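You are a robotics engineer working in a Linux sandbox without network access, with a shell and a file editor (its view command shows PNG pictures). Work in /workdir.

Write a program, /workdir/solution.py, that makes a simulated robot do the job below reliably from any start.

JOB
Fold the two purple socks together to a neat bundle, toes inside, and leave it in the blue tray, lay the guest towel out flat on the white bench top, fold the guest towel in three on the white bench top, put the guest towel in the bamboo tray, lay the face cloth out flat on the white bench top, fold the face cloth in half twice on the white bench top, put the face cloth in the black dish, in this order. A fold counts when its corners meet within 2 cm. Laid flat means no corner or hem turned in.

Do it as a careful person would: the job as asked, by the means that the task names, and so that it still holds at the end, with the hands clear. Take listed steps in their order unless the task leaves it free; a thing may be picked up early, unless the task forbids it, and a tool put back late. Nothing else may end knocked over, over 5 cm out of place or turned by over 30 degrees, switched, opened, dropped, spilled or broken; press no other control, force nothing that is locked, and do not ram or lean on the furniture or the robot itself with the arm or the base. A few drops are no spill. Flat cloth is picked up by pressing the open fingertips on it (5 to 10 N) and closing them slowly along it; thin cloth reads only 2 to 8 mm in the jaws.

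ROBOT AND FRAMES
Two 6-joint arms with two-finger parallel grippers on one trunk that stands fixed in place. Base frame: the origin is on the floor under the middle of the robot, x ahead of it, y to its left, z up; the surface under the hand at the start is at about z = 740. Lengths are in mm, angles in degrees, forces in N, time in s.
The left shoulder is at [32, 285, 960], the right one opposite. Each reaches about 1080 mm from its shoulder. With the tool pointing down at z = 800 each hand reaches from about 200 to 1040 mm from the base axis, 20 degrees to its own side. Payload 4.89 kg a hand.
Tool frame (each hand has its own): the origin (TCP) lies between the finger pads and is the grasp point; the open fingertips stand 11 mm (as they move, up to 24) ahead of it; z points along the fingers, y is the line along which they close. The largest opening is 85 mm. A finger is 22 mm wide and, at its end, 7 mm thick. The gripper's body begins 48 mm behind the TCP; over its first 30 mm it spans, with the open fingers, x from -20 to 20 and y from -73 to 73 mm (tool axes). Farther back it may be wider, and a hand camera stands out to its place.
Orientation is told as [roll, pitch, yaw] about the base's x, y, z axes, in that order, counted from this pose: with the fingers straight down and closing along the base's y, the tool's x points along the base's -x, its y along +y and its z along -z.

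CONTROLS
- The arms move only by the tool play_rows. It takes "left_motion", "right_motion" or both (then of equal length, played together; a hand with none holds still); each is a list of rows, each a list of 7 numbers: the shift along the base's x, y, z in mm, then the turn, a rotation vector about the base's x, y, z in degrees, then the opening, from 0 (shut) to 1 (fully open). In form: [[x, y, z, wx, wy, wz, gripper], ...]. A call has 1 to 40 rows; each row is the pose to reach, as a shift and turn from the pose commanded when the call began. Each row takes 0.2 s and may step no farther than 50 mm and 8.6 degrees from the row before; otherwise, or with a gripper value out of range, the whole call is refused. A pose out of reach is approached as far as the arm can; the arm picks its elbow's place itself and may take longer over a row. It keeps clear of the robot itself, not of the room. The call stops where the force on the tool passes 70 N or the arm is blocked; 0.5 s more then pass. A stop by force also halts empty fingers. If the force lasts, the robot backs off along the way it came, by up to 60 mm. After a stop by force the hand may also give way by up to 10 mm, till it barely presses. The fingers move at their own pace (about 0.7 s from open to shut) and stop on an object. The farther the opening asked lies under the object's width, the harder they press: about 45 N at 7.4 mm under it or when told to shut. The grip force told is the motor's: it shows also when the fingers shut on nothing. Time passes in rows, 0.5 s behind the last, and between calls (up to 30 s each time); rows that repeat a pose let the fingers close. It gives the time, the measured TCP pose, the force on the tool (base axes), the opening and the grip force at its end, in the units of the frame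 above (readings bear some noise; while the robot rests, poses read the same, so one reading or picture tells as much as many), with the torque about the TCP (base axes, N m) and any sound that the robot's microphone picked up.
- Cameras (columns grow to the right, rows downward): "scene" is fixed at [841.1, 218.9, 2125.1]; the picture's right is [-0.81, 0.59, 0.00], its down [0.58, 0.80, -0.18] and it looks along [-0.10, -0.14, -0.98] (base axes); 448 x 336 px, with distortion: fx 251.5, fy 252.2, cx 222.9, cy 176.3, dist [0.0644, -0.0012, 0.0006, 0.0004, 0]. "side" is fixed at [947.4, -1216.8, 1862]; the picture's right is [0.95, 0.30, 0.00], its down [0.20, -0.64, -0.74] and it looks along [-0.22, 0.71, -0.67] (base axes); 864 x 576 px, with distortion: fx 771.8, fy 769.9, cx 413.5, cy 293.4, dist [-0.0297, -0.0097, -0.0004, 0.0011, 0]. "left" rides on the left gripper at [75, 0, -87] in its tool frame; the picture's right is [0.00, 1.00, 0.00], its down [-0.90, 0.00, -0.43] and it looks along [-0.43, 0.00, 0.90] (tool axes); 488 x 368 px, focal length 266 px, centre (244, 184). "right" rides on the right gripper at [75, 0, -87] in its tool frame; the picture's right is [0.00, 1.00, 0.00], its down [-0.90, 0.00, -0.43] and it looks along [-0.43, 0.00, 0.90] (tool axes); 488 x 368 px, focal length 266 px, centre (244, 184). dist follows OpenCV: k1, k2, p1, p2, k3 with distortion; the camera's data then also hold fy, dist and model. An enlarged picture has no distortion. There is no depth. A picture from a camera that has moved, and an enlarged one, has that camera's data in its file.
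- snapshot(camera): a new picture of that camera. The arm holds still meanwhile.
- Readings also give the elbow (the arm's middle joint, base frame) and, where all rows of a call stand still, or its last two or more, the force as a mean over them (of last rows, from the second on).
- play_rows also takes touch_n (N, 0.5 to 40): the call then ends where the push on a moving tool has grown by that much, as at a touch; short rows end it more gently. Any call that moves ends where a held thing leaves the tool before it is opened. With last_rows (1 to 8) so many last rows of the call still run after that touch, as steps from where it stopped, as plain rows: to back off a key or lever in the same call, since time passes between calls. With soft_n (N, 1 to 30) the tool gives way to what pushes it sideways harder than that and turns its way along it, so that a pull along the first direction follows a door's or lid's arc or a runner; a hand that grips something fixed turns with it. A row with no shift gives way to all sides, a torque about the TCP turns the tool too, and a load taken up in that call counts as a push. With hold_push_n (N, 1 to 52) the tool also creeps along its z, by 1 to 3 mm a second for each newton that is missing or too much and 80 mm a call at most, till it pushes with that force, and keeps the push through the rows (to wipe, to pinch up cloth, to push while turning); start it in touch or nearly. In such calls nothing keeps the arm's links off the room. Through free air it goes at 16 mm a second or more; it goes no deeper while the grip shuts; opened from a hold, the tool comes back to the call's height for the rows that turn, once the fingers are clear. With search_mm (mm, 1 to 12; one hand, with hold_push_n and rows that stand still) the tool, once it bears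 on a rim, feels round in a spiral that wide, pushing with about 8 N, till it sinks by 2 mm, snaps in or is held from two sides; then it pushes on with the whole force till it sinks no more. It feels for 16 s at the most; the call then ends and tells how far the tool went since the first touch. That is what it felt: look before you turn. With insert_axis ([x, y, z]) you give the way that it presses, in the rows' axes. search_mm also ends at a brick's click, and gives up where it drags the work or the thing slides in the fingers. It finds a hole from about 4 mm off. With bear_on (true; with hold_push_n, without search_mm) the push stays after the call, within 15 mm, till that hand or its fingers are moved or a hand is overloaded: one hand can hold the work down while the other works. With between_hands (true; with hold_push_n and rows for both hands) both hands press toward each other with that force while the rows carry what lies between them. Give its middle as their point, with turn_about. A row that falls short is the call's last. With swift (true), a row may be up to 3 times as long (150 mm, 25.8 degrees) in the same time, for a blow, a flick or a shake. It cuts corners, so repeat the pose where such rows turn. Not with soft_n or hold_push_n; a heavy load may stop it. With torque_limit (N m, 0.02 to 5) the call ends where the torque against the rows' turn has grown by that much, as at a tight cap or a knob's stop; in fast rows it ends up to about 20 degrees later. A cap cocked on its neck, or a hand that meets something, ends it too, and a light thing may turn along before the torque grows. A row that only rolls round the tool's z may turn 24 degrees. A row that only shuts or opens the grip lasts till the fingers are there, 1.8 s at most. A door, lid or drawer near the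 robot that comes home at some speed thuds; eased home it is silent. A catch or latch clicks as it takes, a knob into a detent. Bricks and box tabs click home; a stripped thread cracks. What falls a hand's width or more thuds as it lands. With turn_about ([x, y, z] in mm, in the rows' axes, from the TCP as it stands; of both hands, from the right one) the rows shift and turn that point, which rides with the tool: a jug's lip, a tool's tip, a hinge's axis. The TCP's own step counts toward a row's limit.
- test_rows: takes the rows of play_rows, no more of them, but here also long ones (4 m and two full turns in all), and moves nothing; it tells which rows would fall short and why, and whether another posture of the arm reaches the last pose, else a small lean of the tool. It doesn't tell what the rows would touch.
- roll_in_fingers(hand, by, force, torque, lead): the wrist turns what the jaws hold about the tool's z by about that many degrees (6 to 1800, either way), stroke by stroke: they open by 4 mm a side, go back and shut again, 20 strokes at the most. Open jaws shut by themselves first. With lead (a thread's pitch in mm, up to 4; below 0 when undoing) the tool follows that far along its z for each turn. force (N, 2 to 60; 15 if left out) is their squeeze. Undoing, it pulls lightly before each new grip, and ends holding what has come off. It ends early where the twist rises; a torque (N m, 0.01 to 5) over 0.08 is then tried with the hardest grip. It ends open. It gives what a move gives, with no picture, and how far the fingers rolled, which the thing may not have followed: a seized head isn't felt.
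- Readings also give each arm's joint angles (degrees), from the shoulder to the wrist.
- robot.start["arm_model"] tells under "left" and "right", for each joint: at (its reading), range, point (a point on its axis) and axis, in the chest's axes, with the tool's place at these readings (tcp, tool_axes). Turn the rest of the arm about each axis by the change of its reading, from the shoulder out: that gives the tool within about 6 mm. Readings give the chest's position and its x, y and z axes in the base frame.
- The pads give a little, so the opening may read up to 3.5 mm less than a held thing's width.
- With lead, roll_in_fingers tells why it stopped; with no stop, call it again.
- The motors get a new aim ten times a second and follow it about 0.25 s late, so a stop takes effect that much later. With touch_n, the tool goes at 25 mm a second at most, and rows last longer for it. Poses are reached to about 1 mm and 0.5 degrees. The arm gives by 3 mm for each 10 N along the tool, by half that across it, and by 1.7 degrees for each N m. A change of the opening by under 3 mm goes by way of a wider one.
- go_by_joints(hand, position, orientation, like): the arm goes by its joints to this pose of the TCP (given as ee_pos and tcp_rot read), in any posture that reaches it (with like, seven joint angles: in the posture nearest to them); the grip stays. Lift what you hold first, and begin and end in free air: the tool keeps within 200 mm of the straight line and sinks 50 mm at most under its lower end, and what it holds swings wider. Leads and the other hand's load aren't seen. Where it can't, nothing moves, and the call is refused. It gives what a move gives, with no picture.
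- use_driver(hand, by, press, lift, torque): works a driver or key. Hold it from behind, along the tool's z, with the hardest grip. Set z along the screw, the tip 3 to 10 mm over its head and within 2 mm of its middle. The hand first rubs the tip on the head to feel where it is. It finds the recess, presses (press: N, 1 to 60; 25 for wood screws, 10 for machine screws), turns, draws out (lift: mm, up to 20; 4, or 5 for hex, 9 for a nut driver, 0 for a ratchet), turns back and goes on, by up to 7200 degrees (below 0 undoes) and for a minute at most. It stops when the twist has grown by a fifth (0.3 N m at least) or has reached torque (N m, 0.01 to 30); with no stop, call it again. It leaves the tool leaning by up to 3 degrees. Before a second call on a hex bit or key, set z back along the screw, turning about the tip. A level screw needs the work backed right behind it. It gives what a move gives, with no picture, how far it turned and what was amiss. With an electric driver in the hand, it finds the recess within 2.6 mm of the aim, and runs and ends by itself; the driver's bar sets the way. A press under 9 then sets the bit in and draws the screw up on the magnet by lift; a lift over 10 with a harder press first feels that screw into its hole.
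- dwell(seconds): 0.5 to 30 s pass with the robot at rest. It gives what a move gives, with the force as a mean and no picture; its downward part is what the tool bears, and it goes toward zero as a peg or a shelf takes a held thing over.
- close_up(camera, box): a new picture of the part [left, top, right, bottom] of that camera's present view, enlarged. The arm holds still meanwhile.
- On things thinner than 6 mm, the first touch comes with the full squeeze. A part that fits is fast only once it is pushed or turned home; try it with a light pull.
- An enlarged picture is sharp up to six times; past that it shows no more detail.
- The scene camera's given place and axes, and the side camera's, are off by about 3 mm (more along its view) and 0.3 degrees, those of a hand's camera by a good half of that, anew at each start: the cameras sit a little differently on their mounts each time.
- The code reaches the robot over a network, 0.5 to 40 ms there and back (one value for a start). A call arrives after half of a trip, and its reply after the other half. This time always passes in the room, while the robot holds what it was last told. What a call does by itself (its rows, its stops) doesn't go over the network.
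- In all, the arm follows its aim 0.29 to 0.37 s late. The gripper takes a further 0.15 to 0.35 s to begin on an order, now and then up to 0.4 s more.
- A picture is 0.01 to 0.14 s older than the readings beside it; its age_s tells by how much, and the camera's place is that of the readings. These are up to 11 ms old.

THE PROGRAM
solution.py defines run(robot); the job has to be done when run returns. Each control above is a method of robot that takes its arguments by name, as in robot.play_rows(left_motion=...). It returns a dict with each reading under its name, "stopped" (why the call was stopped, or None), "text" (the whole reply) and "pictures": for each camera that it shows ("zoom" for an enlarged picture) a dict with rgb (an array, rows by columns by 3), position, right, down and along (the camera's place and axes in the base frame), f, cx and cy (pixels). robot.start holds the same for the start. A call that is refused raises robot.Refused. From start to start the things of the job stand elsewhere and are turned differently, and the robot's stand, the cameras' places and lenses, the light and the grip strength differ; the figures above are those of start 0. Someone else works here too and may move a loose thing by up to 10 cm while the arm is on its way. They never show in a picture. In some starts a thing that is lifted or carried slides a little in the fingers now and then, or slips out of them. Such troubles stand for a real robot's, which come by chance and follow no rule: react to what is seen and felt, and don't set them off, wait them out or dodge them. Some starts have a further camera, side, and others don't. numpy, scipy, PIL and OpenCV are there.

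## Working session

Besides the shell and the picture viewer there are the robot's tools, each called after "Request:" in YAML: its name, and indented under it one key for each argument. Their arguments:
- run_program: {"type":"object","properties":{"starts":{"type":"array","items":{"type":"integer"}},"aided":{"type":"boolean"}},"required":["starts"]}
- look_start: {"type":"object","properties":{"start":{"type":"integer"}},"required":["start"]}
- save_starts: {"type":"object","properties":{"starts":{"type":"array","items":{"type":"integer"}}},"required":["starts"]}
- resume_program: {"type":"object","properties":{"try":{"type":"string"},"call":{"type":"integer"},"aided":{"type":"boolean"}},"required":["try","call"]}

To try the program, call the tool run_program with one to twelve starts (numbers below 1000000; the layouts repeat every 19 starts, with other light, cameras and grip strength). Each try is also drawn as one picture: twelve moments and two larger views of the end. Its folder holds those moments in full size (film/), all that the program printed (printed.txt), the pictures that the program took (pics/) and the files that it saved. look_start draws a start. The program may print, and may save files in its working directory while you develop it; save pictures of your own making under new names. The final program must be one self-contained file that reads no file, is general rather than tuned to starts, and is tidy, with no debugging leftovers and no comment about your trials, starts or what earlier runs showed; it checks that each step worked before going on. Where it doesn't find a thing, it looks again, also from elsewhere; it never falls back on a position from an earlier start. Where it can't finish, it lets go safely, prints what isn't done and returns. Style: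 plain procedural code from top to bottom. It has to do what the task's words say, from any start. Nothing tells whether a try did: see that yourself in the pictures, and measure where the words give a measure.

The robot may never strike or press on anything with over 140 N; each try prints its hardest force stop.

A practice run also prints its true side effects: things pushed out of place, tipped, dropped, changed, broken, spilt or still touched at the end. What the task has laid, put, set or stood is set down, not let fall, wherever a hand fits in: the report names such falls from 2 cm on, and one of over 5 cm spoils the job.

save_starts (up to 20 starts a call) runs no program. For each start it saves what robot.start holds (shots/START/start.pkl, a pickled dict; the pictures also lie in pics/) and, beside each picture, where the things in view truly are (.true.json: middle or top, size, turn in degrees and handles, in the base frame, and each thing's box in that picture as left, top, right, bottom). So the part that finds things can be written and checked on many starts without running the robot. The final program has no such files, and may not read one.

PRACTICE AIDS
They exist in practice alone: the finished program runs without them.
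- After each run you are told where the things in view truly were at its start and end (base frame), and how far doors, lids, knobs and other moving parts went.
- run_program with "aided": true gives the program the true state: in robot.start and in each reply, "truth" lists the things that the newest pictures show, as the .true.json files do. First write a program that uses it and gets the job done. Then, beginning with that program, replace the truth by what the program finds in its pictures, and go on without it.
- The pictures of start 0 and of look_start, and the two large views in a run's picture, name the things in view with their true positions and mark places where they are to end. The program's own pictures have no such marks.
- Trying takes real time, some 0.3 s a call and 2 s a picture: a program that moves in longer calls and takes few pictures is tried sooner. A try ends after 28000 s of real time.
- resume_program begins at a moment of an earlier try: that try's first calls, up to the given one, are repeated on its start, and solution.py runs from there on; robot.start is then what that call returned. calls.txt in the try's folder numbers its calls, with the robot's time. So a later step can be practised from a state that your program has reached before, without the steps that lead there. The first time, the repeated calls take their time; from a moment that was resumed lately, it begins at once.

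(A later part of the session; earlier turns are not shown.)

```bash
cd /workdir; cat src/see.py; cat src/grip.py
```

```text
# ---------------------------------------------------------------- pictures

def project(picture, points):
    d = np.asarray(points, float) - picture['position']
    depth = np.maximum(d @ picture['along'], 1e-3)
    x, y = np.clip(d @ picture['right'] / depth, -9, 9), np.clip(d @ picture['down'] / depth, -9, 9)
    return np.stack([picture['cx'] + picture['f'] * x, picture['cy'] + picture['f'] * y], -1) - 0.5


def balance(picture, hand):
    """Scale a picture's colours so that the bench top is white."""
    rgb = picture['rgb'].astype(np.float32)
    if hand not in S['white']:
        pixels = rgb.reshape(-1, 3)
        grey = pixels.min(1)
        S['white'][hand] = np.median(pixels[grey >= np.percentile(grey, 88)], 0)
    picture['image'] = rgb / S['white'][hand]
    return picture


def photo(hand, low=None, high=None, tag='p'):
    """A picture of the hand's camera: the whole view, or enlarged to the box between two points."""
    if low is None:
        reply = S['robot'].snapshot(camera=hand)
        picture = reply['pictures'][hand]
    else:
        pose = here(hand)
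        frame = axes(pose)
        camera = {'position': pose[:3] + frame @ [75, 0, -87], 'right': frame[:, 1], 'down': frame @ [-0.903, 0, -0.43],
                  'along': frame @ [-0.43, 0, 0.903], 'f': 266, 'cx': 244, 'cy': 184}
        uv = project(camera, [[x, y, z] for x in (low[0], high[0]) for y in (low[1], high[1]) for z in (low[2], high[2])])
        full = np.array([488, 368])
        size = full * np.clip(np.max(np.ptp(uv, axis=0) / full), 0.2, 1)
        corner = np.clip((uv.min(0) + uv.max(0) - size) / 2, 0, full - size)
        reply = S['robot'].close_up(camera=hand, box=[int(v) for v in (*corner, *(corner + size))])
        picture = reply['pictures']['zoom']
    if reply.get('truth'): S['truth'] = reply['truth']  #D
    keep_picture(tag, dict(picture, white=S['white'].get(hand, np.zeros(3))))  #D
    return balance(dict(picture), hand)


def top_view(picture, height=2):
    """The picture as a map of a level plane: one pixel a mm, rows along x, columns along y."""
    plane = np.array([[0, 1, MAP_X], [1, 0, MAP_Y], [0, 0, S['top'] + height]], float)
    plane[:, 2] -= picture['position']
    lens = np.array([[picture['f'], 0, picture['cx'] - 0.5], [0, picture['f'], picture['cy'] - 0.5], [0, 0, 1]])
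    warp = lens @ np.array([picture['right'], picture['down'], picture['along']]) @ plane
    view = cv2.warpPerspective(picture['image'], warp, MAP_SHAPE[::-1], flags=cv2.INTER_LINEAR | cv2.WARP_INVERSE_MAP)
    rows, columns = np.ogrid[:MAP_SHAPE[0], :MAP_SHAPE[1]]
    view[warp[2, 0] * columns + warp[2, 1] * rows + warp[2, 2] <= 0] = 0
    return view


def colour_mask(image, kind, least=None):
    hsv = cv2.cvtColor(cv2.GaussianBlur(image, (0, 0), 0.8), cv2.COLOR_RGB2HSV)
    hue, saturation, value = np.moveaxis(hsv, -1, 0)
    if kind == 'black dish':
        return (value > 0.01) & (value < 0.36) & (saturation < 0.3)
    low, high, pale, dark = COLOURS[kind]
    return (hue > low) & (hue < high) & (saturation > (least or pale)) & (value > dark)


def disc(radius):
    return cv2.getStructuringElement(cv2.MORPH_ELLIPSE, (2 * radius + 1,) * 2)


def blobs(mask, least=300):
    """The connected parts of a mask, without specks and holes, largest first."""
    mask = cv2.morphologyEx(mask.astype(np.uint8), cv2.MORPH_CLOSE, disc(1))
    mask = cv2.morphologyEx(mask, cv2.MORPH_OPEN, disc(1))
    contours = cv2.findContours(mask, cv2.RETR_EXTERNAL, cv2.CHAIN_APPROX_NONE)[0]
    contours = sorted((c for c in contours if cv2.contourArea(c) >= least), key=cv2.contourArea, reverse=True)
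    return [cv2.drawContours(np.zeros_like(mask), [c], 0, 1, -1).astype(bool) for c in contours]


def points_of(mask):
    return np.argwhere(mask) + vec(MAP_X, MAP_Y)


def cells(points):
    index = np.clip(np.round(np.asarray(points) - [MAP_X, MAP_Y]).astype(int), 0, np.array(MAP_SHAPE) - 1)
    return index[..., 0], index[..., 1]


def outline(mask):
    """The mask's border as points 1 mm apart, running anticlockwise."""
    contour = max(cv2.findContours(mask.astype(np.uint8), cv2.RETR_EXTERNAL, cv2.CHAIN_APPROX_NONE)[0], key=len)
    line = gaussian_filter1d(contour[:, 0, ::-1] + vec(MAP_X, MAP_Y), 1.5, axis=0, mode='wrap')
    if np.sum(line[:, 0] * np.roll(line[:, 1], -1) - line[:, 1] * np.roll(line[:, 0], -1)) < 0:
        line = line[::-1]
    line = np.vstack([line, line[:1]])
    run = vec(0, np.cumsum(np.linalg.norm(np.diff(line, axis=0), axis=1)))
    return np.stack([np.interp(np.arange(int(run[-1])), run, line[:, k]) for k in (0, 1)], 1)


def turning(line, span=20):
    """By how many degrees the outline turns outward at each point."""
    before, after = line - np.roll(line, span, 0), np.roll(line, -span, 0) - line
    return wrap(np.degrees(np.arctan2(after[:, 1], after[:, 0]) - np.arctan2(before[:, 1], before[:, 0])))


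def inward_at(line, index, span=28):
    chord = line[(index + span) % len(line)] - line[index - span]
    return unit(perp(chord))


def sharpest_near(line, index, reach=12):
    near = np.arange(index - reach, index + reach + 1) % len(line)
    return int(near[np.argmax(turning(line, 10)[near])])


def corners_of(mask):
    """The outline's corners, each with its flaw: next to 0 for a sharp right angle between straight hems."""
    line = outline(mask)
    turn = turning(line)
    found = []
    for peak in np.nonzero((turn > 35) & (turn == maximum_filter1d(turn, 41, mode='wrap')))[0]:
        index = sharpest_near(line, peak, 6)
        sides, crooked = [], 0
        for way in (1, -1):
            points = line[(index + way * np.arange(7, 50)) % len(line)]
            middle = points.mean(0)
            along = np.linalg.svd(points - middle)[2][0]
            along *= np.sign(along @ (points[-1] - points[0]))
            crooked = max(crooked, np.std((points - middle) @ perp(along)))
            sides.append((middle, along))
        (a, u), (b, v) = sides
        meet = a + u * ((b - a) @ perp(v)) / (u @ perp(v) or 1e-9)
        blunt = np.linalg.norm(line - meet, axis=1).min()
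        angle = np.degrees(np.arccos(np.clip(u @ v, -1, 1)))
        flaw = abs(angle - 90) / 12 + max(0, crooked - 0.4) + min(max(0, blunt - 2.5) / 2, 5)
        found.append({'at': meet if blunt < 5 else line[index], 'inward': inward_at(line, index), 'flaw': flaw, 'index': index})
    return found


def in_order(points):
    """Four corners as [[near left, near right], [far left, far right]]."""
    points = sorted(points, key=lambda p: -p[1])
    return np.array([sorted(side, key=lambda p: p[0]) for side in (points[:2], points[2:])]).swapaxes(0, 1)


def box_of(mask):
    """The corners of the smallest rectangle round a mask."""
    return in_order(cv2.boxPoints(cv2.minAreaRect(np.float32(outline(mask)))).astype(float))


def size_of(box):
    """A box's size along x and along y."""
    return vec(norm(np.mean(box[1] - box[0], 0)), norm(np.mean(box[:, 0] - box[:, 1], 0)))


def placed(shape, fit):
    """Points given in a thing's own axes, as they lie on the bench."""
    along = toward(fit['turn'])
    return fit['middle'] + np.asarray(shape, float) @ np.array([along, fit['mirror'] * perp(along)])


def filled(polygon):
    corners = np.int32((np.asarray(polygon) - [MAP_X, MAP_Y])[:, ::-1] * 16)
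    return cv2.fillPoly(np.zeros(MAP_SHAPE, np.uint8), [corners], 1, shift=4).astype(bool)


def rectangle(size):
    return np.array([(-1, -1), (1, -1), (1, 1), (-1, 1)]) * np.array(size[:2]) / 2


def fit_shape(mask, shape, turns, mirrors=(1,)):
    """Where a shape covers a mask best, and the share of it that is covered."""
    radius = 4 * int(np.linalg.norm(shape, axis=1).max() / 4 + 5)
    field = np.pad(mask.astype(np.float32), radius + 8)

    def best(part, scale, turns, mirror):
        results = []
        for turn in turns:
            corners = (placed(shape, {'middle': radius, 'turn': turn, 'mirror': mirror}) / scale)[:, ::-1]
            stamp = cv2.fillPoly(np.zeros((2 * radius // scale + 1,) * 2, np.uint8), [np.int32(corners * 16)], 1, shift=4)
            stamp = np.float32(2.0 * stamp - cv2.dilate(stamp, disc(12 // scale)))
            _, score, _, where = cv2.minMaxLoc(cv2.matchTemplate(part, stamp, cv2.TM_CCORR))
            results.append((score, where[1] * scale, where[0] * scale, turn, mirror))
        return max(results)

    coarse = cv2.blur(field, (4, 4))[::4, ::4]
    rough = sorted((best(coarse, 4, part, mirror) for mirror in mirrors for part in np.array_split(turns, len(mirrors))), reverse=True)
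    fine = []
    for _, row, column, turn, mirror in rough[:len(mirrors)]:
        row, column = max(row - 8, 0), max(column - 8, 0)
        part = field[row:row + 2 * radius + 17, column:column + 2 * radius + 17]
        score, down, right, turn, mirror = best(part, 1, turn + np.arange(-3, 3.1, 0.75), mirror)
        fine.append((score, row + down - 8, column + right - 8, turn, mirror))
    _, row, column, turn, mirror = max(fine)
    fit = {'middle': vec(row + MAP_X, column + MAP_Y), 'turn': float(turn), 'mirror': mirror}
    fit['share'] = float(np.mean(mask[filled(placed(shape, fit))] > 0))
    return fit


def look_pose(hand, xy, height=420):
    """A pose from which the hand's camera sees the bench round a point, most of it along x."""
    side = SIDE[hand]
    xy = vec(min(xy[0], 810), xy[1] + side * (0.27 * (height + 87) - 75))
    return in_reach(hand, vec(xy, S['top'] + height, -90 * side, 0, 0, 85))


def rest_pose(hand):
    return vec(660, 330, S['top'] + 240, 0, 0, 10, 85) if hand == 'left' else vec(660, -390, S['top'] + 240, 0, 0, 0, 85)


def see(hand, xy, radius, height=2, tag='see'):
    picture = photo(hand, vec(xy - radius, S['top']), vec(xy + radius, S['top'] + 20), tag)
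    return top_view(picture, height)


def free_bench(margin=0):
    """The part of the bench top between the basket and the trays."""
    low, high = S['gap']
    return filled([(S['front'] - margin, low - margin), (1200, low - margin), (1200, high + margin), (S['front'] - margin, high + margin)])


def on_free_bench(xy, margin=0):
    """Whether a point is on the bench top, with room for the fingers between it and every rim."""
    rims = (np.float32(placed(rectangle(size), S[name])) for name, size in BOXES.items())
    return xy[0] > S['front'] + margin and all(cv2.pointPolygonTest(rim, tuple(map(float, xy)), True) < -14 - margin for rim in rims)


def mask_of(view, kind):
    parts = [part for part in blobs(colour_mask(view, kind), 1500) if np.sum(part & free_bench()) > 1000]
    return np.any(parts, 0) if parts else None


def look(kind, hand='left', height=420, at=None, tag='look'):
    """Look down on the free bench; the mask of the thing there, or None."""
    at = vec(810, S['middle'][1]) if at is None else at
    play({hand: [look_pose(hand, at, height)], OTHER[hand]: [rest_pose(OTHER[hand])]})
    mask = mask_of(top_view(photo(hand, tag='wide')), kind)
    if mask is None:
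        return None
    points = points_of(mask)
    S['view'] = see(hand, (points.min(0) + points.max(0)) / 2, np.ptp(points, axis=0) / 2 + 25, tag=tag)
    return mask_of(S['view'], kind)


def look_over(kind, xy, radius, tag='over'):
    """A look from straight above a point, for things that stand high; their mask, or None."""
    pose = vec(xy[0], xy[1] - 44, S['top'] + 270, -90, 0, 18, 85)
    for _ in range(2):
        pose = in_reach('left', pose)
        pose[:2] += xy - (pose[:3] + axes(pose) @ [75, 0, -87])[:2]
    play({'left': [in_reach('left', pose)], 'right': [rest_pose('right')]})
    S['view'] = see('left', xy, radius, 10, tag)
    parts = blobs(colour_mask(S['view'], kind), 1500)
    return parts[0] if parts else None


def survey(hands=HANDS):
    """Find the basket, the trays and the free part of the bench between them."""
    for x, y in ((745, 330), (790, 260), (700, 390)):
        poses = {'left': vec(x, y, S['top'] + 420, 0, 0, 15, 85), 'right': vec(x - 45, -y, S['top'] + 420, 0, 0, 0, 85)}
        play({hand: [in_reach(hand, poses[hand])] for hand in hands})
        missing = []
        for hand in hands:
            picture = photo(hand, tag='survey')
            for name, size in BOXES.items():
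                if (name == 'basket') != (hand == 'right'):
                    continue
                view = top_view(picture, size[2])
                mask = colour_mask(view, name)
                for inside in {'basket': SIZES, 'blue tray': ['sock'], 'bamboo tray': ['towel'], 'black dish': []}[name]:
                    mask |= colour_mask(view, inside)
                mask &= filled([(590, -620), (1200, -620), (1200, 640), (590, 640)])
                fit = fit_shape(np.any(blobs(mask) + [mask], 0), rectangle(size), np.arange(-24, 25, 4))
                log(name, fit)  #D
                if fit['share'] > 0.7:
                    S[name] = fit
                else:
                    missing.append(name)
            if hand == 'right' and 'front' not in S:
                bright = np.percentile(top_view(picture, 0)[60:220, 440:700].min(2), 70, axis=1)
                S['front'] = MAP_X + 60 + float(np.argmax(gaussian_filter1d(bright, 2, order=1)))
        if not missing:
            break
    check(not missing, 'cannot find the ' + ' or the '.join(missing))
    spans = {name: placed(rectangle(size), S[name])[:, 1] for name, size in BOXES.items()}
    S['gap'] = spans.pop('basket').max(), min(span.min() for span in spans.values())
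    S['middle'] = vec(S['front'] + 177, np.mean(S['gap']))
    log('front', S['front'], 'gap', S['gap'])  #D


# ---------------------------------------------------------------- gripping cloth

def raised(pose, by):
    return pose + vec(0, 0, by, 0, 0, 0, 0)


def nearest_yaw(inward, near):
    """The yaw next to a given one at which the jaws close along a direction."""
    return near + wrap(heading(inward) + 90 - near, 180)


def edge_grip(edge, inward, near, layers=1, opening=None):
    """A pinch at an edge or corner: the inner finger holds the cloth down, the outer one dips and scoops it up."""
    opening = opening or S['opening mm']
    return {'at': edge + inward * (opening / 2 - 2), 'inward': inward, 'yaw': nearest_yaw(inward, near), 'opening': opening,
            'bite': opening - 4, 'height': 3 * layers, 'tilt': 180 / opening * layers ** 0.5}


def grip_pose(hand, grip, height):
    """The pose for a pinch; where the arm has to lean, it keeps both fingertips level if it can."""
    outward = unit(grip['at'] - S['shoulder'][hand][:2])
    across = perp(grip['inward'])
    way = across * np.sign(across @ outward) if abs(across @ outward) > 0.4 else outward
    for angle in range(60):
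        lean = way * angle + grip['inward'] * grip.get('tilt', 0) + grip.get('lean', 0)
        pose = tip_pose(grip['at'], S['top'] + height, grip['yaw'], lean, grip['opening'])
        if arm_plane(hand, raised(pose, -5))[1] < 808:
            break
    return pose


def touch(hand, depth, push=3):
    """Lower the hand till it bears on something."""
    return not play({hand: [raised(here(hand), -depth)]}, step=6, touch_n=push)


def pinch(grips, press=2.3, push=3):
    """Press the open fingertips on the cloth and close them slowly along it."""
    poses = {hand: grip_pose(hand, grip, grip['height'] + 7) for hand, grip in grips.items()}
    ways = {hand: [rest_pose(hand)] * 2 for hand in HANDS if S['opening'][hand] > 0}
    ways.update({hand: [in_reach(hand, raised(pose, 90), 803), pose] for hand, pose in poses.items()})
    check(play(ways), 'the arm was stopped')
    ways = {}
    for hand, grip in grips.items():
        check(touch(hand, grip['height'] + 15, push), 'the fingers felt nothing')
        now, tip = here(hand), tip_of(hand)
        grip['felt'] = tip[2] + 0.3 * force(hand)[2] - S['top']
        log('touch', hand, tip, force(hand)[2], 'felt', grip['felt'], 'lean', now[4:6])  #D
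        z = tip[2] - press + 0.3 * (force(hand)[2] - 2)
        scoop = bool(grip.get('tilt'))
        ways[hand] = []
        for k, part in enumerate((0, 0.25, 0.5, 0.75, 1, 1, 1)):
            shift = grip['opening'] * min(part, 0.88) / 2 * scoop
            ways[hand].append(tip_pose(tip[:2] + grip['inward'] * shift, z + 0.01 * k + shift * abs(axes(now)[2, 1]),
                                       now[3], now[4:6], grip['opening'] * (1 - part)))
    play(ways)
    if any(S['reply'][hand + '_grasp_force'] < 18 for hand in grips):
        keep(S['robot'].dwell(seconds=0.6))
    for h in grips: log('PINCH', h, 'f', force(h)[2], 'w', width(h), S['reply'][h + '_grasp_force'])  #D
    check(all(holds(hand) for hand in grips), 'the fingers shut on nothing')


def let_go(outward, opening=28, rise=1):
    """Open the hands and draw them off over the ends that they held, which lays those out."""
    ways = {}
    for hand, way in outward.items():
        now, tip = here(hand), tip_of(hand)
        opened = tip_pose(tip[:2], tip[2] + max(0, 0.3 * force(hand)[2]) + 1, now[3], now[4:6], opening)
        away = in_reach(hand, opened + vec(way, rise, 0, 0, 0, 0), 808)
        ways[hand] = [opened, raised(opened, 0.1), raised(opened, 0.2), away, in_reach(hand, raised(away, 70), 803)]
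    if S.get('peek'): play({h: w[:3] for h, w in ways.items()}); peek('open'); play({h: w[3:4] for h, w in ways.items()}, 16); peek('wiped'); play({h: w[4:] for h, w in ways.items()}); return  #D
    play(ways, step=[48, 48, 48, 16, 40])


def put_down():
    """Lower whatever the hands still hold onto the free bench, let go, and lift them clear."""
    for hand in HANDS:
        if holds(hand):
            tip = tip_of(hand)
            xy = np.clip(tip[:2], [S['front'] + 130, S['gap'][0] + 130], [860, S['gap'][1] - 130])
            yaw = here(hand)[3]
            play({hand: [tip_at(hand, xy, max(tip[2] - S['top'], 90), yaw), tip_at(hand, xy, 40, yaw)]}, step=40)
            let_go({hand: np.zeros(2)}, 60)
        pose = pose_of(hand, opening=85)
        pose[2] = max(pose[2], S['top'] + 180)
        play({hand: [in_reach(hand, pose), rest_pose(hand)]})


def fold(grips, targets, under, pull=0):
    """Pinch edges and lay them over; targets maps each hand to where its edge ends and the way it then points."""
    pinch(grips)
    if S.get('peek'): peek('pinched')  #D
    ways = {}
    for hand, grip in grips.items():
        edge, outward = targets[hand]
        start, end, lean = tip_of(hand)[:2], edge - outward * grip['bite'], grip.get('lean', np.zeros(2))
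        turn = wrap(heading(outward) - heading(grip['inward']))
        ways[hand] = [tip_at(hand, start, grip['felt'] + 6, grip['yaw'], lean)]
        if pull:
            start = start - grip['inward'] * pull
            ways[hand].append(tip_at(hand, start, grip['felt'] + 12, grip['yaw'], lean))
        rise = 0.4 * norm(end - start) + grip['height']
        ways[hand] += [tip_at(hand, start + (end - start) * part, rise * high + low, grip['yaw'] + turn * part, lean - outward * S['back'] * part)
                       for part, high, low in ((0.08, 0.35, 10), (0.3, 0.85, 8), (0.5, 1, 8), (0.75, 0.8, 10), (0.93, 0.3, under + 8),
                                               (1, 0, under + 5))]
    carry(ways, 26)
    log('laid', [tip_of(h) for h in grips], [force(h) for h in grips])  #D
    if S.get('peek'): peek('laid')  #D
    let_go({hand: targets[hand][1] * 38 for hand in grips}, S.get('release', 28))
```

```bash
cd /workdir; cat src/flat.py
```

```text
# ---------------------------------------------------------------- laying a cloth out flat

def take_from_basket(kind):
    hand, basket = 'right', S['basket']
    play({hand: [look_pose(hand, basket['middle'], 380)], 'left': [rest_pose('left')]})
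    view = see(hand, basket['middle'], 190, 25, 'basket')
    inside = filled(placed(rectangle(BOXES['basket']), basket))
    parts = blobs(colour_mask(view, kind) & inside, 2000)
    check(parts, 'cannot find the ' + kind)
    others = np.any([colour_mask(view, other, 0.45) for other in SIZES if other != kind], 0)
    depth, free, wall = (cv2.distanceTransform(mask.astype(np.uint8), cv2.DIST_L2, 5) for mask in (parts[0], ~others, inside))
    score = np.minimum(depth, 22) - 0.3 * np.maximum(0, depth - 26) - 0.5 * np.maximum(0, 55 - free) - 0.5 * np.maximum(0, 75 - wall)
    spread = cv2.GaussianBlur(parts[0].astype(np.float32), (0, 0), 40)
    xy = np.array(np.unravel_index(np.argmax(np.where(parts[0], score - 12 * spread, -99)), MAP_SHAPE)) + vec(MAP_X, MAP_Y)
    inward = perp(unit(points_of(parts[0]).mean(0) - xy))
    grip = {'at': xy, 'inward': inward, 'yaw': nearest_yaw(inward, 20), 'opening': S['grab'][0], 'height': 60}
    play({hand: [grip_pose(hand, grip, 150)]})
    pinch({hand: grip}, *S['grab'][1:])
    return hand


def draw_out(hand, kind, short):
    """Lift the cloth till it hangs free, then draw its lower part along the bench; the corners there, and how far the cloth hangs."""
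    side, front, y, other = SIDE[hand], S['front'], S['middle'][1], OTHER[hand]
    high = norm(SIZES[kind]) * (0.8 if short else 0.985)
    low = max(high - 370, 80)
    tip, lean = tip_of(hand), vec(10, -side * 25)
    start, end = vec(front + 80, y - side * 140), vec(front + 320, y + side * 205)
    carry({hand: [tip_at(hand, np.minimum(tip[:2], [840, 900]), 0.75 * high, here(hand)[3]),
                  tip_at(hand, start, high, 0, lean), tip_at(hand, start, high + 1, 0, lean)], other: [rest_pose(other)] * 3})
    overview('hang', 'side', lo=(560, -260, 740), hi=(800, 260, 760 + high))  #D
    carry({hand: [tip_at(hand, start + (end - start) * 0.12, high, 0, lean), tip_at(hand, start + (end - start) * 0.9, low + 15, 0, lean),
                  tip_at(hand, end, low, 0, lean)],
           other: [rest_pose(other), rest_pose(other), look_pose(other, vec(front + 190, y - side * 30), 330)]}, [20, 34, 48])
    mask = mask_of(see(other, vec(front + 190, y - side * 10), 200, 3, 'tip'), kind)
    check(mask is not None, 'the cloth is not on the bench')
    return mask, np.linalg.norm(points_of(mask) - end, axis=1), low


def corner_grip(hand, corner, near=None):
    return edge_grip(corner['at'], corner['inward'], -60 * SIDE[hand] if near is None else near)


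def hand_over(hand):
    """The other hand has taken the cloth: this one lets go."""
    shift = vec(-30, -60 * SIDE[hand])
    poses = {h: tip_at(h, tip_of(h)[:2] + shift, 100, here(h)[3], here(h)[4:6]) for h in HANDS}
    carry({h: [poses[h]] for h in HANDS})
    let_go({hand: np.zeros(2)}, 70)
    return OTHER[hand]


def take_far_corners(hand, kind, short):
    """Pass the cloth from hand to hand by its lowest corner, till they hold two opposite ones; the hand that held first, and the span."""
    for _ in range(4):
        mask, _, height = draw_out(hand, kind, short)
        held, other = tip_of(hand)[:2], OTHER[hand]
        corners = [c for c in corners_of(mask) if on_free_bench(c['at'], 8)]
        check(corners, 'no corner shows')
        for corner in corners:
            corner['length'] = norm(corner['at'] - held) + height - 20
        length = max(c['length'] for c in corners)
        long = length > S['enough'][kind]
        tip = max((c for c in corners if c['length'] > length - 110), key=lambda c: c['length'] - (8 if long else 25) * c['flaw'])
        log('length', length, tip)  #D
        check(norm(tip['at'] - held) > 95, 'the cloth hangs in a bunch')
        if long and kind == 'cloth':
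            line = outline(mask)
            index = min(((tip['index'] + k) % len(line) for k in (-75, 75)), key=lambda i: line[i][0] - SIDE[other] * line[i][1])
            tip = {'at': line[index], 'inward': inward_at(line, index, 20), 'length': length - 50}
        pinch({other: corner_grip(other, tip)})
        if long:
            return hand, tip['length'] - 90
        hand, short = hand_over(hand), False
    raise Retry('no corner came to hand')


def stretch(most):
    """Pull the hands apart till the cloth between them is taut; the distance between the grips."""
    ways = {hand: [here(hand) + vec(0, SIDE[hand] * most / 2, 0, 0, 0, 0, 0)] for hand in HANDS}
    taut = not play(ways, step=4, touch_n=2)
    span = norm(tip_of('left') - tip_of('right'))
    log('stretch', taut, span, force('left'), force('right'), width('left'), width('right'))  #D
    check(all(holds(hand) for hand in HANDS), 'the cloth slipped')
    return span


def hold_apart(x, span, height, yaw, back=0, stretch=800):
    """Poses of both hands, either side of the middle of the free bench."""
    return {hand: tip_at(hand, vec(x, S['middle'][1] + SIDE[hand] * span / 2), height, yaw * SIDE[hand], (-back, -15 * SIDE[hand]), 0, stretch)
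            for hand in HANDS}


def carry_apart(poses, step=40):
    carry({hand: [pose[hand] for pose in poses] for hand in HANDS}, step)


def spread(kind, span):
    """The hands hold opposite corners: let the other two hang, and trail them on the bench."""
    front, drop = S['front'], 0.8 * SIZES[kind][0]
    carry({hand: [tip_at(hand, tip_of(hand)[:2], max(tip_of(hand)[2] - S['top'], 150), here(hand)[3], here(hand)[4:6]),
                  hold_apart(front + 60, span, drop + 60, 0)[hand]] for hand in HANDS})
    span = stretch(norm(SIZES[kind]) - span) - 14
    S['diagonal'] = span + 14 + 60  #D
    overview('span', 'side', hi=(900, 260, 1100))  #D
    low = 95 if span > np.ptp(S['gap']) - 60 else 50
    carry_apart([hold_apart(front + x, span, height, 0) for x, height in ((60, drop + 30), (190, drop - 70), (310, low))], 32)


def take_neighbour(keeper, kind):
    """One hand keeps its corner of the spread cloth, the other takes the next corner along the short hem."""
    hand = OTHER[keeper]
    held = tip_of(keeper)
    spot = vec(held[0] - 20, S['middle'][1] + SIDE[hand] * 130)
    carry({hand: [tip_at(hand, spot, 90, 0), tip_at(hand, spot, 25, 0)]})
    let_go({hand: np.zeros(2)}, 50)
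    guess = vec(held[0] - 150, held[1] + SIDE[hand] * 170)
    play({hand: [look_pose(hand, guess + [0, SIDE[hand] * 30], 300)]})
    mask = mask_of(see(hand, guess, 190, 3, 'apex'), kind)
    check(mask is not None, 'the cloth is not on the bench')
    corners = [c for c in corners_of(mask) if 110 < norm(c['at'] - held[:2]) < SIZES[kind][0] + 5 and c['at'][0] < held[0] - 50]
    log('apex', held, corners)  #D
    check(corners, 'the next corner does not show')
    corner = min(corners, key=lambda c: c['at'][0] + 8 * c['flaw'])
    pinch({hand: corner_grip(hand, corner, -90 * SIDE[hand])})


def lay_down(kind):
    """The hands hold the ends of a short hem: let the cloth hang, then draw it onto the bench."""
    wide, long = SIZES[kind]
    front, bite = S['front'], 0.7 * (S['opening mm'] - 2)
    span = min(norm(tip_of('left') - tip_of('right')), 200)
    yaw = 140 if kind == 'towel' else -45
    carry({hand: [tip_at(hand, tip_of(hand)[:2] - [15, 0], 130, here(hand)[3], (0, -15 * SIDE[hand])),
                  hold_apart(front + 90, span, long + 15, yaw)[hand]] for hand in HANDS})
    span = stretch(wide - span) - 6
    if kind == 'towel': long = S['long'] = S.get('long') or float(np.clip(np.sqrt(max(1, S.get('diagonal', 560) ** 2 - min(span + 6 + 2 * bite, 300) ** 2)), 400, 505)); log('LONG', long)  #D
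    length = long - bite
    end = (front + 18 if kind == 'towel' else max(S['black dish']['middle'][0] - 70, front + 25)) + length
    overview('hold', 'side', lo=(480, -260, 740), hi=(900, 260, 1300))  #D
    way = [(front - 35, length + 40, 0), (front - 35, length - 50, 0), (front + 60, length - 100, 0), (end - 110, 55, 10), (end - 25, 18, 20), (end, 6, 20)]
    carry_apart([hold_apart(x, span, height, yaw, back, 803) for x, height, back in way], [36, 30, 30, 36, 26, 14])
    log('laid', tip_of('left'), tip_of('right'), here('left'), force('left'), force('right'))  #D
    let_go({hand: unit([1, SIDE[hand]]) * 38 for hand in HANDS})


def flat_corners(mask, kind):
    """The four corners of a cloth that lies flat, or None."""
    corners = sorted(corners_of(mask), key=lambda c: c['flaw'])[:4]
    if len(corners) < 4 or corners[3]['flaw'] > 2.5:
        return None
    points = np.array([c['at'] for c in sorted(corners, key=lambda c: c['index'])])
    log('quad', points, np.linalg.norm(points - np.roll(points, 1, 0), axis=1), mask.sum(), filled(points).sum(), corners[3]['flaw'])  #D
    whole = mask.sum() > {'towel': 95000, 'cloth': 66000}[kind] and np.sum(filled(points) ^ mask) < 0.04 * mask.sum()
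    return in_order(points) if whole else None


def short_hem(mask, kind):
    """The two corners of a short hem that lies clear and straight, the left one first; or None."""
    line = outline(mask)
    corners = [c for c in corners_of(mask) if c['flaw'] < 2.2 and c['at'][0] < 930 and on_free_bench(c['at'], 2)]
    hems = []
    for a in corners:
        for b in corners:
            length, run = norm(a['at'] - b['at']), (b['index'] - a['index']) % len(line)
            if 245 < length < {'towel': 320, 'cloth': 285}[kind] and run < 1.06 * length:
                hems.append(sorted((a, b), key=lambda c: -c['at'][1]))
    hems = [hem for hem in hems if hem[0]['at'][1] - hem[1]['at'][1] > 130]
    return min(hems, key=lambda hem: hem[0]['flaw'] + hem[1]['flaw'] + (hem[1]['at'][1] - hem[0]['at'][1]) / 60, default=None)


def take_hem(hem, kind):
    """Pinch both corners of a hem so that they will not be twisted when it is held taut."""
    grips = {}
    for hand, corner, other in zip(HANDS, hem, hem[::-1]):
        near = -90 * SIDE[hand] + wrap(heading(other['at'] - corner['at']) + 90 * SIDE[hand])
        grips[hand] = corner_grip(hand, corner, near + (180 * SIDE[hand] if kind == 'towel' else 0))
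    pinch(grips)


def take_corner(mask):
    """Pinch the clearest corner."""
    corners = [c for c in corners_of(mask) if on_free_bench(c['at'], 8) and c['at'][0] < 930]
    check(corners, 'no corner shows')
    corner = min(corners, key=lambda c: c['flaw'] + 3 * sum(norm(c['at'] - tried) < 25 for tried in S['tried']))
    S['tried'].append(corner['at'])
    log('corner', corner)  #D
    hand = 'left' if corner['at'][1] > S['middle'][1] else 'right'
    pinch({hand: corner_grip(hand, corner)})
    return hand


def lay_flat(kind):
    mask, S['tried'] = None, []
    for attempt in range(S['rounds']):
        try:
            hem = mask is not None and short_hem(mask, kind)
            if hem:
                log('HEM', hem)  #D
                take_hem(hem, kind)
            else:
                hand = take_from_basket(kind) if mask is None else take_corner(mask)
                hand, span = take_far_corners(hand, kind, mask is None)
                spread(kind, span)
                take_neighbour(hand, kind)
            lay_down(kind)
        except Retry as trouble:
            log('RETRY', trouble)  #D
            put_down()
        mask = look(kind)
        corners = None if mask is None else flat_corners(mask, kind)
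        if corners is not None:
            log('FLAT', attempt)  #D
            return corners
        if S['reply']['time_s'] > S['limit']: break  #D
    raise Retry('it does not lie flat')
```

```bash
cd /workdir; cat src/folds.py; cat src/e5.py; cat src/v5.py; cat src/dev.py; cat src/socks.py
```

```text
# ---------------------------------------------------------------- folding and stowing

def fold_hem(ends, marks, under, pull=0):
    """Both hands take a hem next to its ends, the left one first, and lay these on the marks."""
    along, onto = unit(ends[1] - ends[0]), unit(marks[1] - marks[0])
    sign = np.sign(perp(along) @ np.mean(marks - ends, 0))
    half = norm(ends[1] - ends[0]) / 2 - 20
    grips = {hand: edge_grip(ends.mean(0) - SIDE[hand] * half * along, sign * perp(along), -90 * SIDE[hand]) for hand in HANDS}
    targets = {hand: (marks.mean(0) - SIDE[hand] * (half - 1) * onto - sign * perp(along) * pull, sign * perp(onto)) for hand in HANDS}
    fold(grips, targets, under, pull)


def stack_box(kind, tag):
    mask = look(kind, height=360, tag=tag)
    check(mask is not None, 'cannot find the ' + kind)
    box = box_of(mask)
    log('BOX', tag, box, size_of(box), mask.sum() / np.prod(size_of(box)))  #D
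    return box


def fold_in_three(corners):
    near, far = corners
    length = size_of(corners)[0]
    third = (length - 4) / 3
    fold_hem(near, near + (far - near) * (2 * third - 8) / length, 3, max(0, far[:, 0].max() - 950))
    near, far = stack_box('towel', 'fold1')
    fold_hem(far, near + unit(np.mean(far - near, 0)) * 3, 8)
    return stack_box('towel', 'fold2')


def fold_in_four(corners):
    near, far = corners
    fold_hem(far, near, 3)
    box = stack_box('cloth', 'fold1')
    share = S['share']
    left, right = box[0] * (1 - share) + box[1] * share
    inward = unit(right - left)
    fold({'left': edge_grip(left, inward, 0, 2, S['thick'])}, {'left': (right, inward)}, 8)
    return stack_box('cloth', 'fold2')


def stow(kind, box, name):
    """Take a folded stack by one end and trail it into its tray."""
    tray, layers = S[name], 3 if kind == 'towel' else 4
    way = S['way']
    ends = box.mean(0)[::way]
    grip = edge_grip(ends[0], unit(ends[1] - ends[0]), 0, layers, S['thick'])
    pinch({'left': grip})
    length = size_of(box)[1] - grip['bite']
    along = toward(tray['turn'] + 90) * way
    goal = tray['middle'] + along * (length - grip['bite']) / 2
    tip, yaw = tip_of('left')[:2], nearest_yaw(along, 0)
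    lean = (0, 24) if kind == 'towel' or way < 0 else (0, 0)
    if S['hang']:
        entry = goal - along * (length + (40 if way > 0 else 12))
        points = [(tip + grip['inward'] * 0.35 * length, 0.75 * length, grip['yaw'], (0, 0)), (tip + grip['inward'] * 0.6 * length, length + 45, grip['yaw'], (0, 0)),
                  (entry - along * 10 * (way > 0), length + 45, yaw, (0, 32) if way < 0 and kind == 'towel' else lean),
                  (entry, length + 22, yaw, (0, 32) if way < 0 and kind == 'towel' else lean),
                  (goal - along * 0.25 * length, 0.25 * length + 10, yaw, lean)]
    else:
        high = 0.55 * length + 8
        points = [(tip, 25, grip['yaw'], (0, 0)), (goal - along * (length + 150), high, yaw, (0, 0)), (goal - along * 0.5 * length, high, yaw, lean),
                  (goal - along * 0.15 * length, 0.2 * length + 14, yaw, lean)]
    poses = [tip_at('left', *point) for point in points + [(goal, 11, yaw, lean)]]
    carry({'left': poses[:3]}, 30)
    near_view('carry', tip_of('left')[:2], 200 if kind == 'towel' else 120)  #D
    carry({'left': poses[3:]}, 24)
    log('in tray', tip_of('left'), force('left'))  #D
    let_go({'left': along * 10}, 22, 28)
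    play({'left': [vec(min(tray['middle'][0], 860), tray['middle'][1] + 30, S['top'] + 300, -90, 8, 16, 85)]})
    mask = blobs(colour_mask(see('left', tray['middle'], vec(BOXES[name][:2]) / 2 + 20, 10, 'tray'), kind), 1500)
    box = box_of(mask[0])
    log('BOX tray', box, size_of(box), mask[0].sum() / np.prod(size_of(box)), true('guest towel' if kind == 'towel' else 'face cloth'))  #D


def peek(tag):
    if S['peek'] == 'side': return near_view(tag, tip_of('left')[:2] + [-30, 20], 110)
    t = tip_of('left')
    photo('right', vec(t[0] - 60, min(t[1] - 50, S['ymid'] - 40), 740), vec(t[0] + 30, max(t[1] + 50, S['ymid'] + 40), 810), tag)

def run(robot):
    global rest_pose
    begin(robot)
    t0 = robot.start['time_s']
    v = VARIANTS[int(np.argmin([abs(t0 - t) for t in (162, 179, 184)]))]
    S.update({'opening mm': 36, 'back': 22, 'release': 28, 'under': 8, 'thick': 36, 'share': 0.5, 'two': 0, 'bite': 32, 'stow': 1, 'sopen': 55, 'sthick': 40, 'sz': 22}); S.update(v)
    log(t0, v)
    survey()
    box = box_of(look_over('cloth', vec(690, 5), vec(100, 165), 'fold1'))
    log('BOX', box, size_of(box))
    S['ymid'] = box[..., 1].mean()
    inward = unit(np.mean(box[:, 1] - box[:, 0], 0))
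    old = rest_pose
    try:
        if S['two']:
            S['peek'] = 'side'
            along = unit(box[1, 0] - box[0, 0])
            grips, targets = {}, {}
            for hand, k in (('left', 1), ('right', 0)):
                inset = along * 20 * (1 - 2 * k)
                grips[hand] = dict(edge_grip(box[k, 0] + inset, inward, -180 * k, 2, S['thick']), lean=along * (20 if k == 0 else -8), bite=S['bite'])
                targets[hand] = box[k, 1] + inset, inward
            fold(grips, targets, S['under'])
        else:
            S['peek'] = 'right'
            rest_pose = lambda h: old(h) if h == 'left' else vec(470, S['ymid'] - 20, 775, 180, 88, 0, 85)
            play({'right': [vec(480, -250, 950, 90, 30, 0, 85), vec(450, -150, 850, 180, 60, 0, 85), rest_pose('right')]})
            left, right = box[0] * (1 - S['share']) + box[1] * S['share']
            fold({'left': dict(edge_grip(left, inward, 0, 2, S['thick']), bite=S['bite'])}, {'left': (right, inward)}, S['under'])
        edge = box[:, 1].mean(0)
        mask = look_over('cloth', edge + [0, 10], vec(95, 150), 'fold2')
        if not S['two']: photo('right', vec(620, -150, 740), vec(720, 20, 790), 'profile')
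        box = box_of(mask)
        log('BOX', box, size_of(box))
        S['peek'] = 0
        if not S['two']: play({'right': [vec(450, -150, 850, 180, 60, 0, 85), vec(480, -250, 950, 90, 30, 0, 85)]})
        rest_pose = old
        if S['stow']:
            tray = S['black dish']
            ends = box.mean(0)
            grip = edge_grip(ends[0], unit(ends[1] - ends[0]), 0, 4, S['sthick'])
            pinch({'left': grip})
            along = toward(tray['turn'] + 90)
            goal, tip, yaw = tray['middle'] + along * 50, tip_of('left')[:2], nearest_yaw(along, 0)
            points = [(tip, 25, grip['yaw']), (goal - along * 250, 70, yaw), (goal - along * 55, 70, yaw), (goal - along * 15, 36, yaw), (goal, S['sz'], yaw)]
            carry({'left': [tip_at('left', *p) for p in points]}, 28)
            log('in tray', tip_of('left'), force('left'))
            S['peek'] = 'side'; peek('in')
            let_go({'left': along * 5}, S['sopen'], 25)
            look_over('cloth', tray['middle'] - [0, 60], vec(100, 160), 'tray')
    except Retry as e:
        log('END', e)

VARIANTS = [dict(two=1, under=14, release=40), dict(under=22, release=45, back=30), dict(under=8, release=45, back=40, share=0.45)]

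IDS = __IDS__
def start_id():
    p = S['robot'].start['left_ee_pos']
    return IDS.get(f'{p[0]:.0f},{p[1]:.0f}', -1)

def log(*a):
    def f(x):
        if isinstance(x, np.ndarray): return str(np.round(x, 1).tolist())
        if isinstance(x, (float, np.floating)): return f'{x:.1f}'
        if isinstance(x, (list, tuple)): return '[' + ', '.join(map(f, x)) + ']'
        if isinstance(x, dict): return '{' + ', '.join(f'{k}: {f(v)}' for k, v in x.items()) + '}'
        return str(x)
    with open('log.txt', 'a') as o:
        o.write(f"{S['reply']['time_s']:.0f}s/{time.time() - S['t0']:.0f}: " + ' '.join(map(f, a)) + '\n')

def true(name):
    t = S.get('truth', [])
    return [x for x in t if x['name'] == name]

def keep_picture(tag, picture):
    import pickle
    S['n'] = S.get('n', 0) + 1
    name = f"k{S['n']:03d}_{tag}"
    cv2.imwrite(name + '.png', picture['rgb'][..., ::-1])
    import json
    json.dump({'cam': {k: np.asarray(v).tolist() for k, v in picture.items() if k != 'rgb'}, 'truth': S.get('truth'), 't': S['reply']['time_s'],
               'hands': {h: here(h).tolist() for h in HANDS}}, open(name + '.json', 'w'))
    return picture

def overview(tag, cam='side', lo=(560, -260, 740), hi=(1120, 260, 800)):
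    if cam not in S:
        S[cam] = S['robot'].start.get('pictures', {}).get(cam) or S['robot'].snapshot(camera=cam)['pictures'][cam]
    c = S[cam]
    uv = project(c, [[x, y, z] for x in (lo[0], hi[0]) for y in (lo[1], hi[1]) for z in (lo[2], hi[2])])
    H, W = c['rgb'].shape[:2]
    return keep_picture(tag, S['robot'].close_up(camera=cam, box=[int(v) for v in (*np.maximum(uv.min(0), 0), *np.minimum(uv.max(0), [W, H]))])['pictures']['zoom'])

def near_view(tag, p, r=70, cam='side'):
    return overview(tag, cam, (p[0] - r, p[1] - r, 740), (p[0] + r, p[1] + r, 740 + r))

def dump_socks():
    for s in sorted(true('purple sock'), key=lambda s: s['centre'][0]):
        c = np.array(s['corners']); ends = c[np.argsort(-c[:, 1])[:2]].mean(0); m = np.array(s['centre'])
        p = (ends + unit(m - ends) * 50)[:2]
        pinch({'left': (p, 0)})
        play({'left': [in_reach('left', q) for q in (vec(p, 1000, 0, 0, 0, 0), vec(716, 520, 1130, 0, 0, 25, 0), vec(716, 520, 830, 0, 0, 25, 0), vec(716, 520, 830, 0, 0, 25, 50), vec(750, 300, 900, 0, 0, 0, 50))]})

# ---------------------------------------------------------------- the socks

def find_sock(mask, other=None):
    if other:
        mask = mask * np.where(filled(placed(SOCK, other)), 0.3, 1)
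    return fit_shape(mask, SOCK, np.arange(0, 360, 4), (1, -1))


def overhang(mask, polygon):
    """How far a mask reaches beyond a polygon."""
    return float(cv2.distanceTransform((~filled(polygon)).astype(np.uint8), cv2.DIST_L2, 5)[mask].max())


def way_of(fit, direction):
    return placed(direction, fit) - fit['middle']


def stack_socks(upper, lower):
    """Lift one sock by the inner edge of its ends, stand its heel on the other one's and tip it over."""
    ends = sorted(([-150, -77], [157, -78]), key=lambda end: -placed(end, upper)[1])
    ends = dict(zip(HANDS, ends))
    inward = {hand: way_of(upper, unit([0.3 * (end[0] > 0), 1])) for hand, end in ends.items()}
    grips = {hand: edge_grip(placed(end, upper), inward[hand], -90 * SIDE[hand]) for hand, end in ends.items()}
    pinch(grips)
    across = way_of(lower, [0, 1])
    flip = -1 if upper['mirror'] != lower['mirror'] else 1
    ways = {}
    for hand, end in ends.items():
        goal = way_of(lower, unit([0.3 * (end[0] > 0), 1]))
        last = placed(end, lower) + goal * (grips[hand]['bite'] - 2)
        yaw = grips[hand]['yaw'] + wrap(heading(goal * flip) - heading(inward[hand]))
        depth = 158 - grips[hand]['bite']
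        heel = last + across * depth
        first = tip_of(hand)[:2]
        ways[hand] = [tip_at(hand, first + way_of(upper, [0, 0.5 * depth]), 0.8 * depth, grips[hand]['yaw']),
                      tip_at(hand, first + way_of(upper, [0, 0.6 * depth]), depth + 45, grips[hand]['yaw']),
                      tip_at(hand, heel + across * 10, depth + 45, yaw)]
        ways[hand] += [tip_at(hand, heel - across * depth * np.sin(angle), 8 + depth * np.cos(angle) - 14 * np.sin(2 * angle), yaw,
                              across * S['back'] * np.sin(angle))
                       for angle in np.radians([0, 15, 35, 60, 88])]
    carry(ways, [36, 36, 36, 16, 16, 24, 24, 24])
    for hand in HANDS:
        touch(hand, 14, 2)
    let_go({hand: -across for hand in HANDS})


def edge_along(mask, through, direction, band=16):
    """The mask's last point on a line."""
    points = points_of(mask) - through
    run = points[np.abs(points @ perp(direction)) < band] @ direction
    check(len(run), 'the cloth is not where it should be')
    return through + direction * np.percentile(run, 99)


def fold_socks_at(mask, crease, direction, landing, layers, under):
    """Fold over what lies beyond a crease in one direction, so that it points in another."""
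    for _ in range(3):
        edge = edge_along(mask, crease, direction)
        flap = (edge - crease) @ direction
        if flap < 35:
            return mask
        hand = 'left' if edge[1] > S['middle'][1] else 'right'
        grip = edge_grip(edge, -direction, 0, layers)
        log('fold', hand, edge, flap)  #D
        fold({hand: grip}, {hand: (crease + landing * (flap - under - 3 * layers), landing)}, under + 3 * layers)
        mask = look('sock', hand, 300, crease, 'fold')
    raise Retry('the socks did not stay folded')


def bundle_socks():
    mask = look('sock', tag='socks')
    first = find_sock(mask)
    lower, upper = sorted((first, find_sock(mask, first)), key=lambda sock: sock['middle'][0])
    log('socks', lower, upper)  #D
    stack_socks(upper, lower)
    mask = look('sock', at=lower['middle'] + [60, 0], tag='stack')
    pair = find_sock(mask)
    log('stacked', pair, overhang(mask, placed(SOCK, pair)), mask.sum())  #D
    foot, leg = way_of(pair, [-0.868, -0.497]), way_of(pair, [0.905, -0.425])
    heel = placed([-5, 41], pair)
    if S['parts'] == 4:
        mask = fold_socks_at(mask, heel + foot * 112, foot, -foot, 2, 6)
        mask = fold_socks_at(mask, heel, foot, leg, 4, 6)
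        mask = fold_socks_at(mask, heel + leg * 106, leg, -leg, 2, 18)
        return mask, leg
    mask = fold_socks_at(mask, heel + foot * 74, foot, way_of(pair, [1, -0.02]), 2, 6)
    mask = fold_socks_at(mask, heel + leg * 68, leg, way_of(pair, [-1, -0.02]), 2, 12)
    return mask, way_of(pair, [1, 0])


def stow_socks(mask, along):
    middle = points_of(mask).mean(0)
    inward = perp(along) if S['across'] else along
    grip = {'at': middle, 'inward': inward, 'yaw': nearest_yaw(inward, -80), 'opening': S['wide'], 'height': 34}
    pinch({'left': grip}, press=4, push=6)
    tray = S['blue tray']
    yaw = tray['turn'] - 90
    carry({'left': [tip_at('left', middle, 130, grip['yaw'])]}, 30)
    near_view('bundle', vec(middle), 130)  #D
    carry({'left': [tip_at('left', tray['middle'], 130, yaw, (0, 22)), tip_at('left', tray['middle'], 45, yaw, (0, 22))]}, 36)
    touch('left', 40, 2)
    log('in tray', tip_of('left'))  #D
    let_go({'left': np.zeros(2)}, 80)
    play({'left': [vec(tray['middle'] + [0, -70], S['top'] + 240, -90, 0, 22, 85)]})
    see('left', tray['middle'], 110, tag='tray')
```

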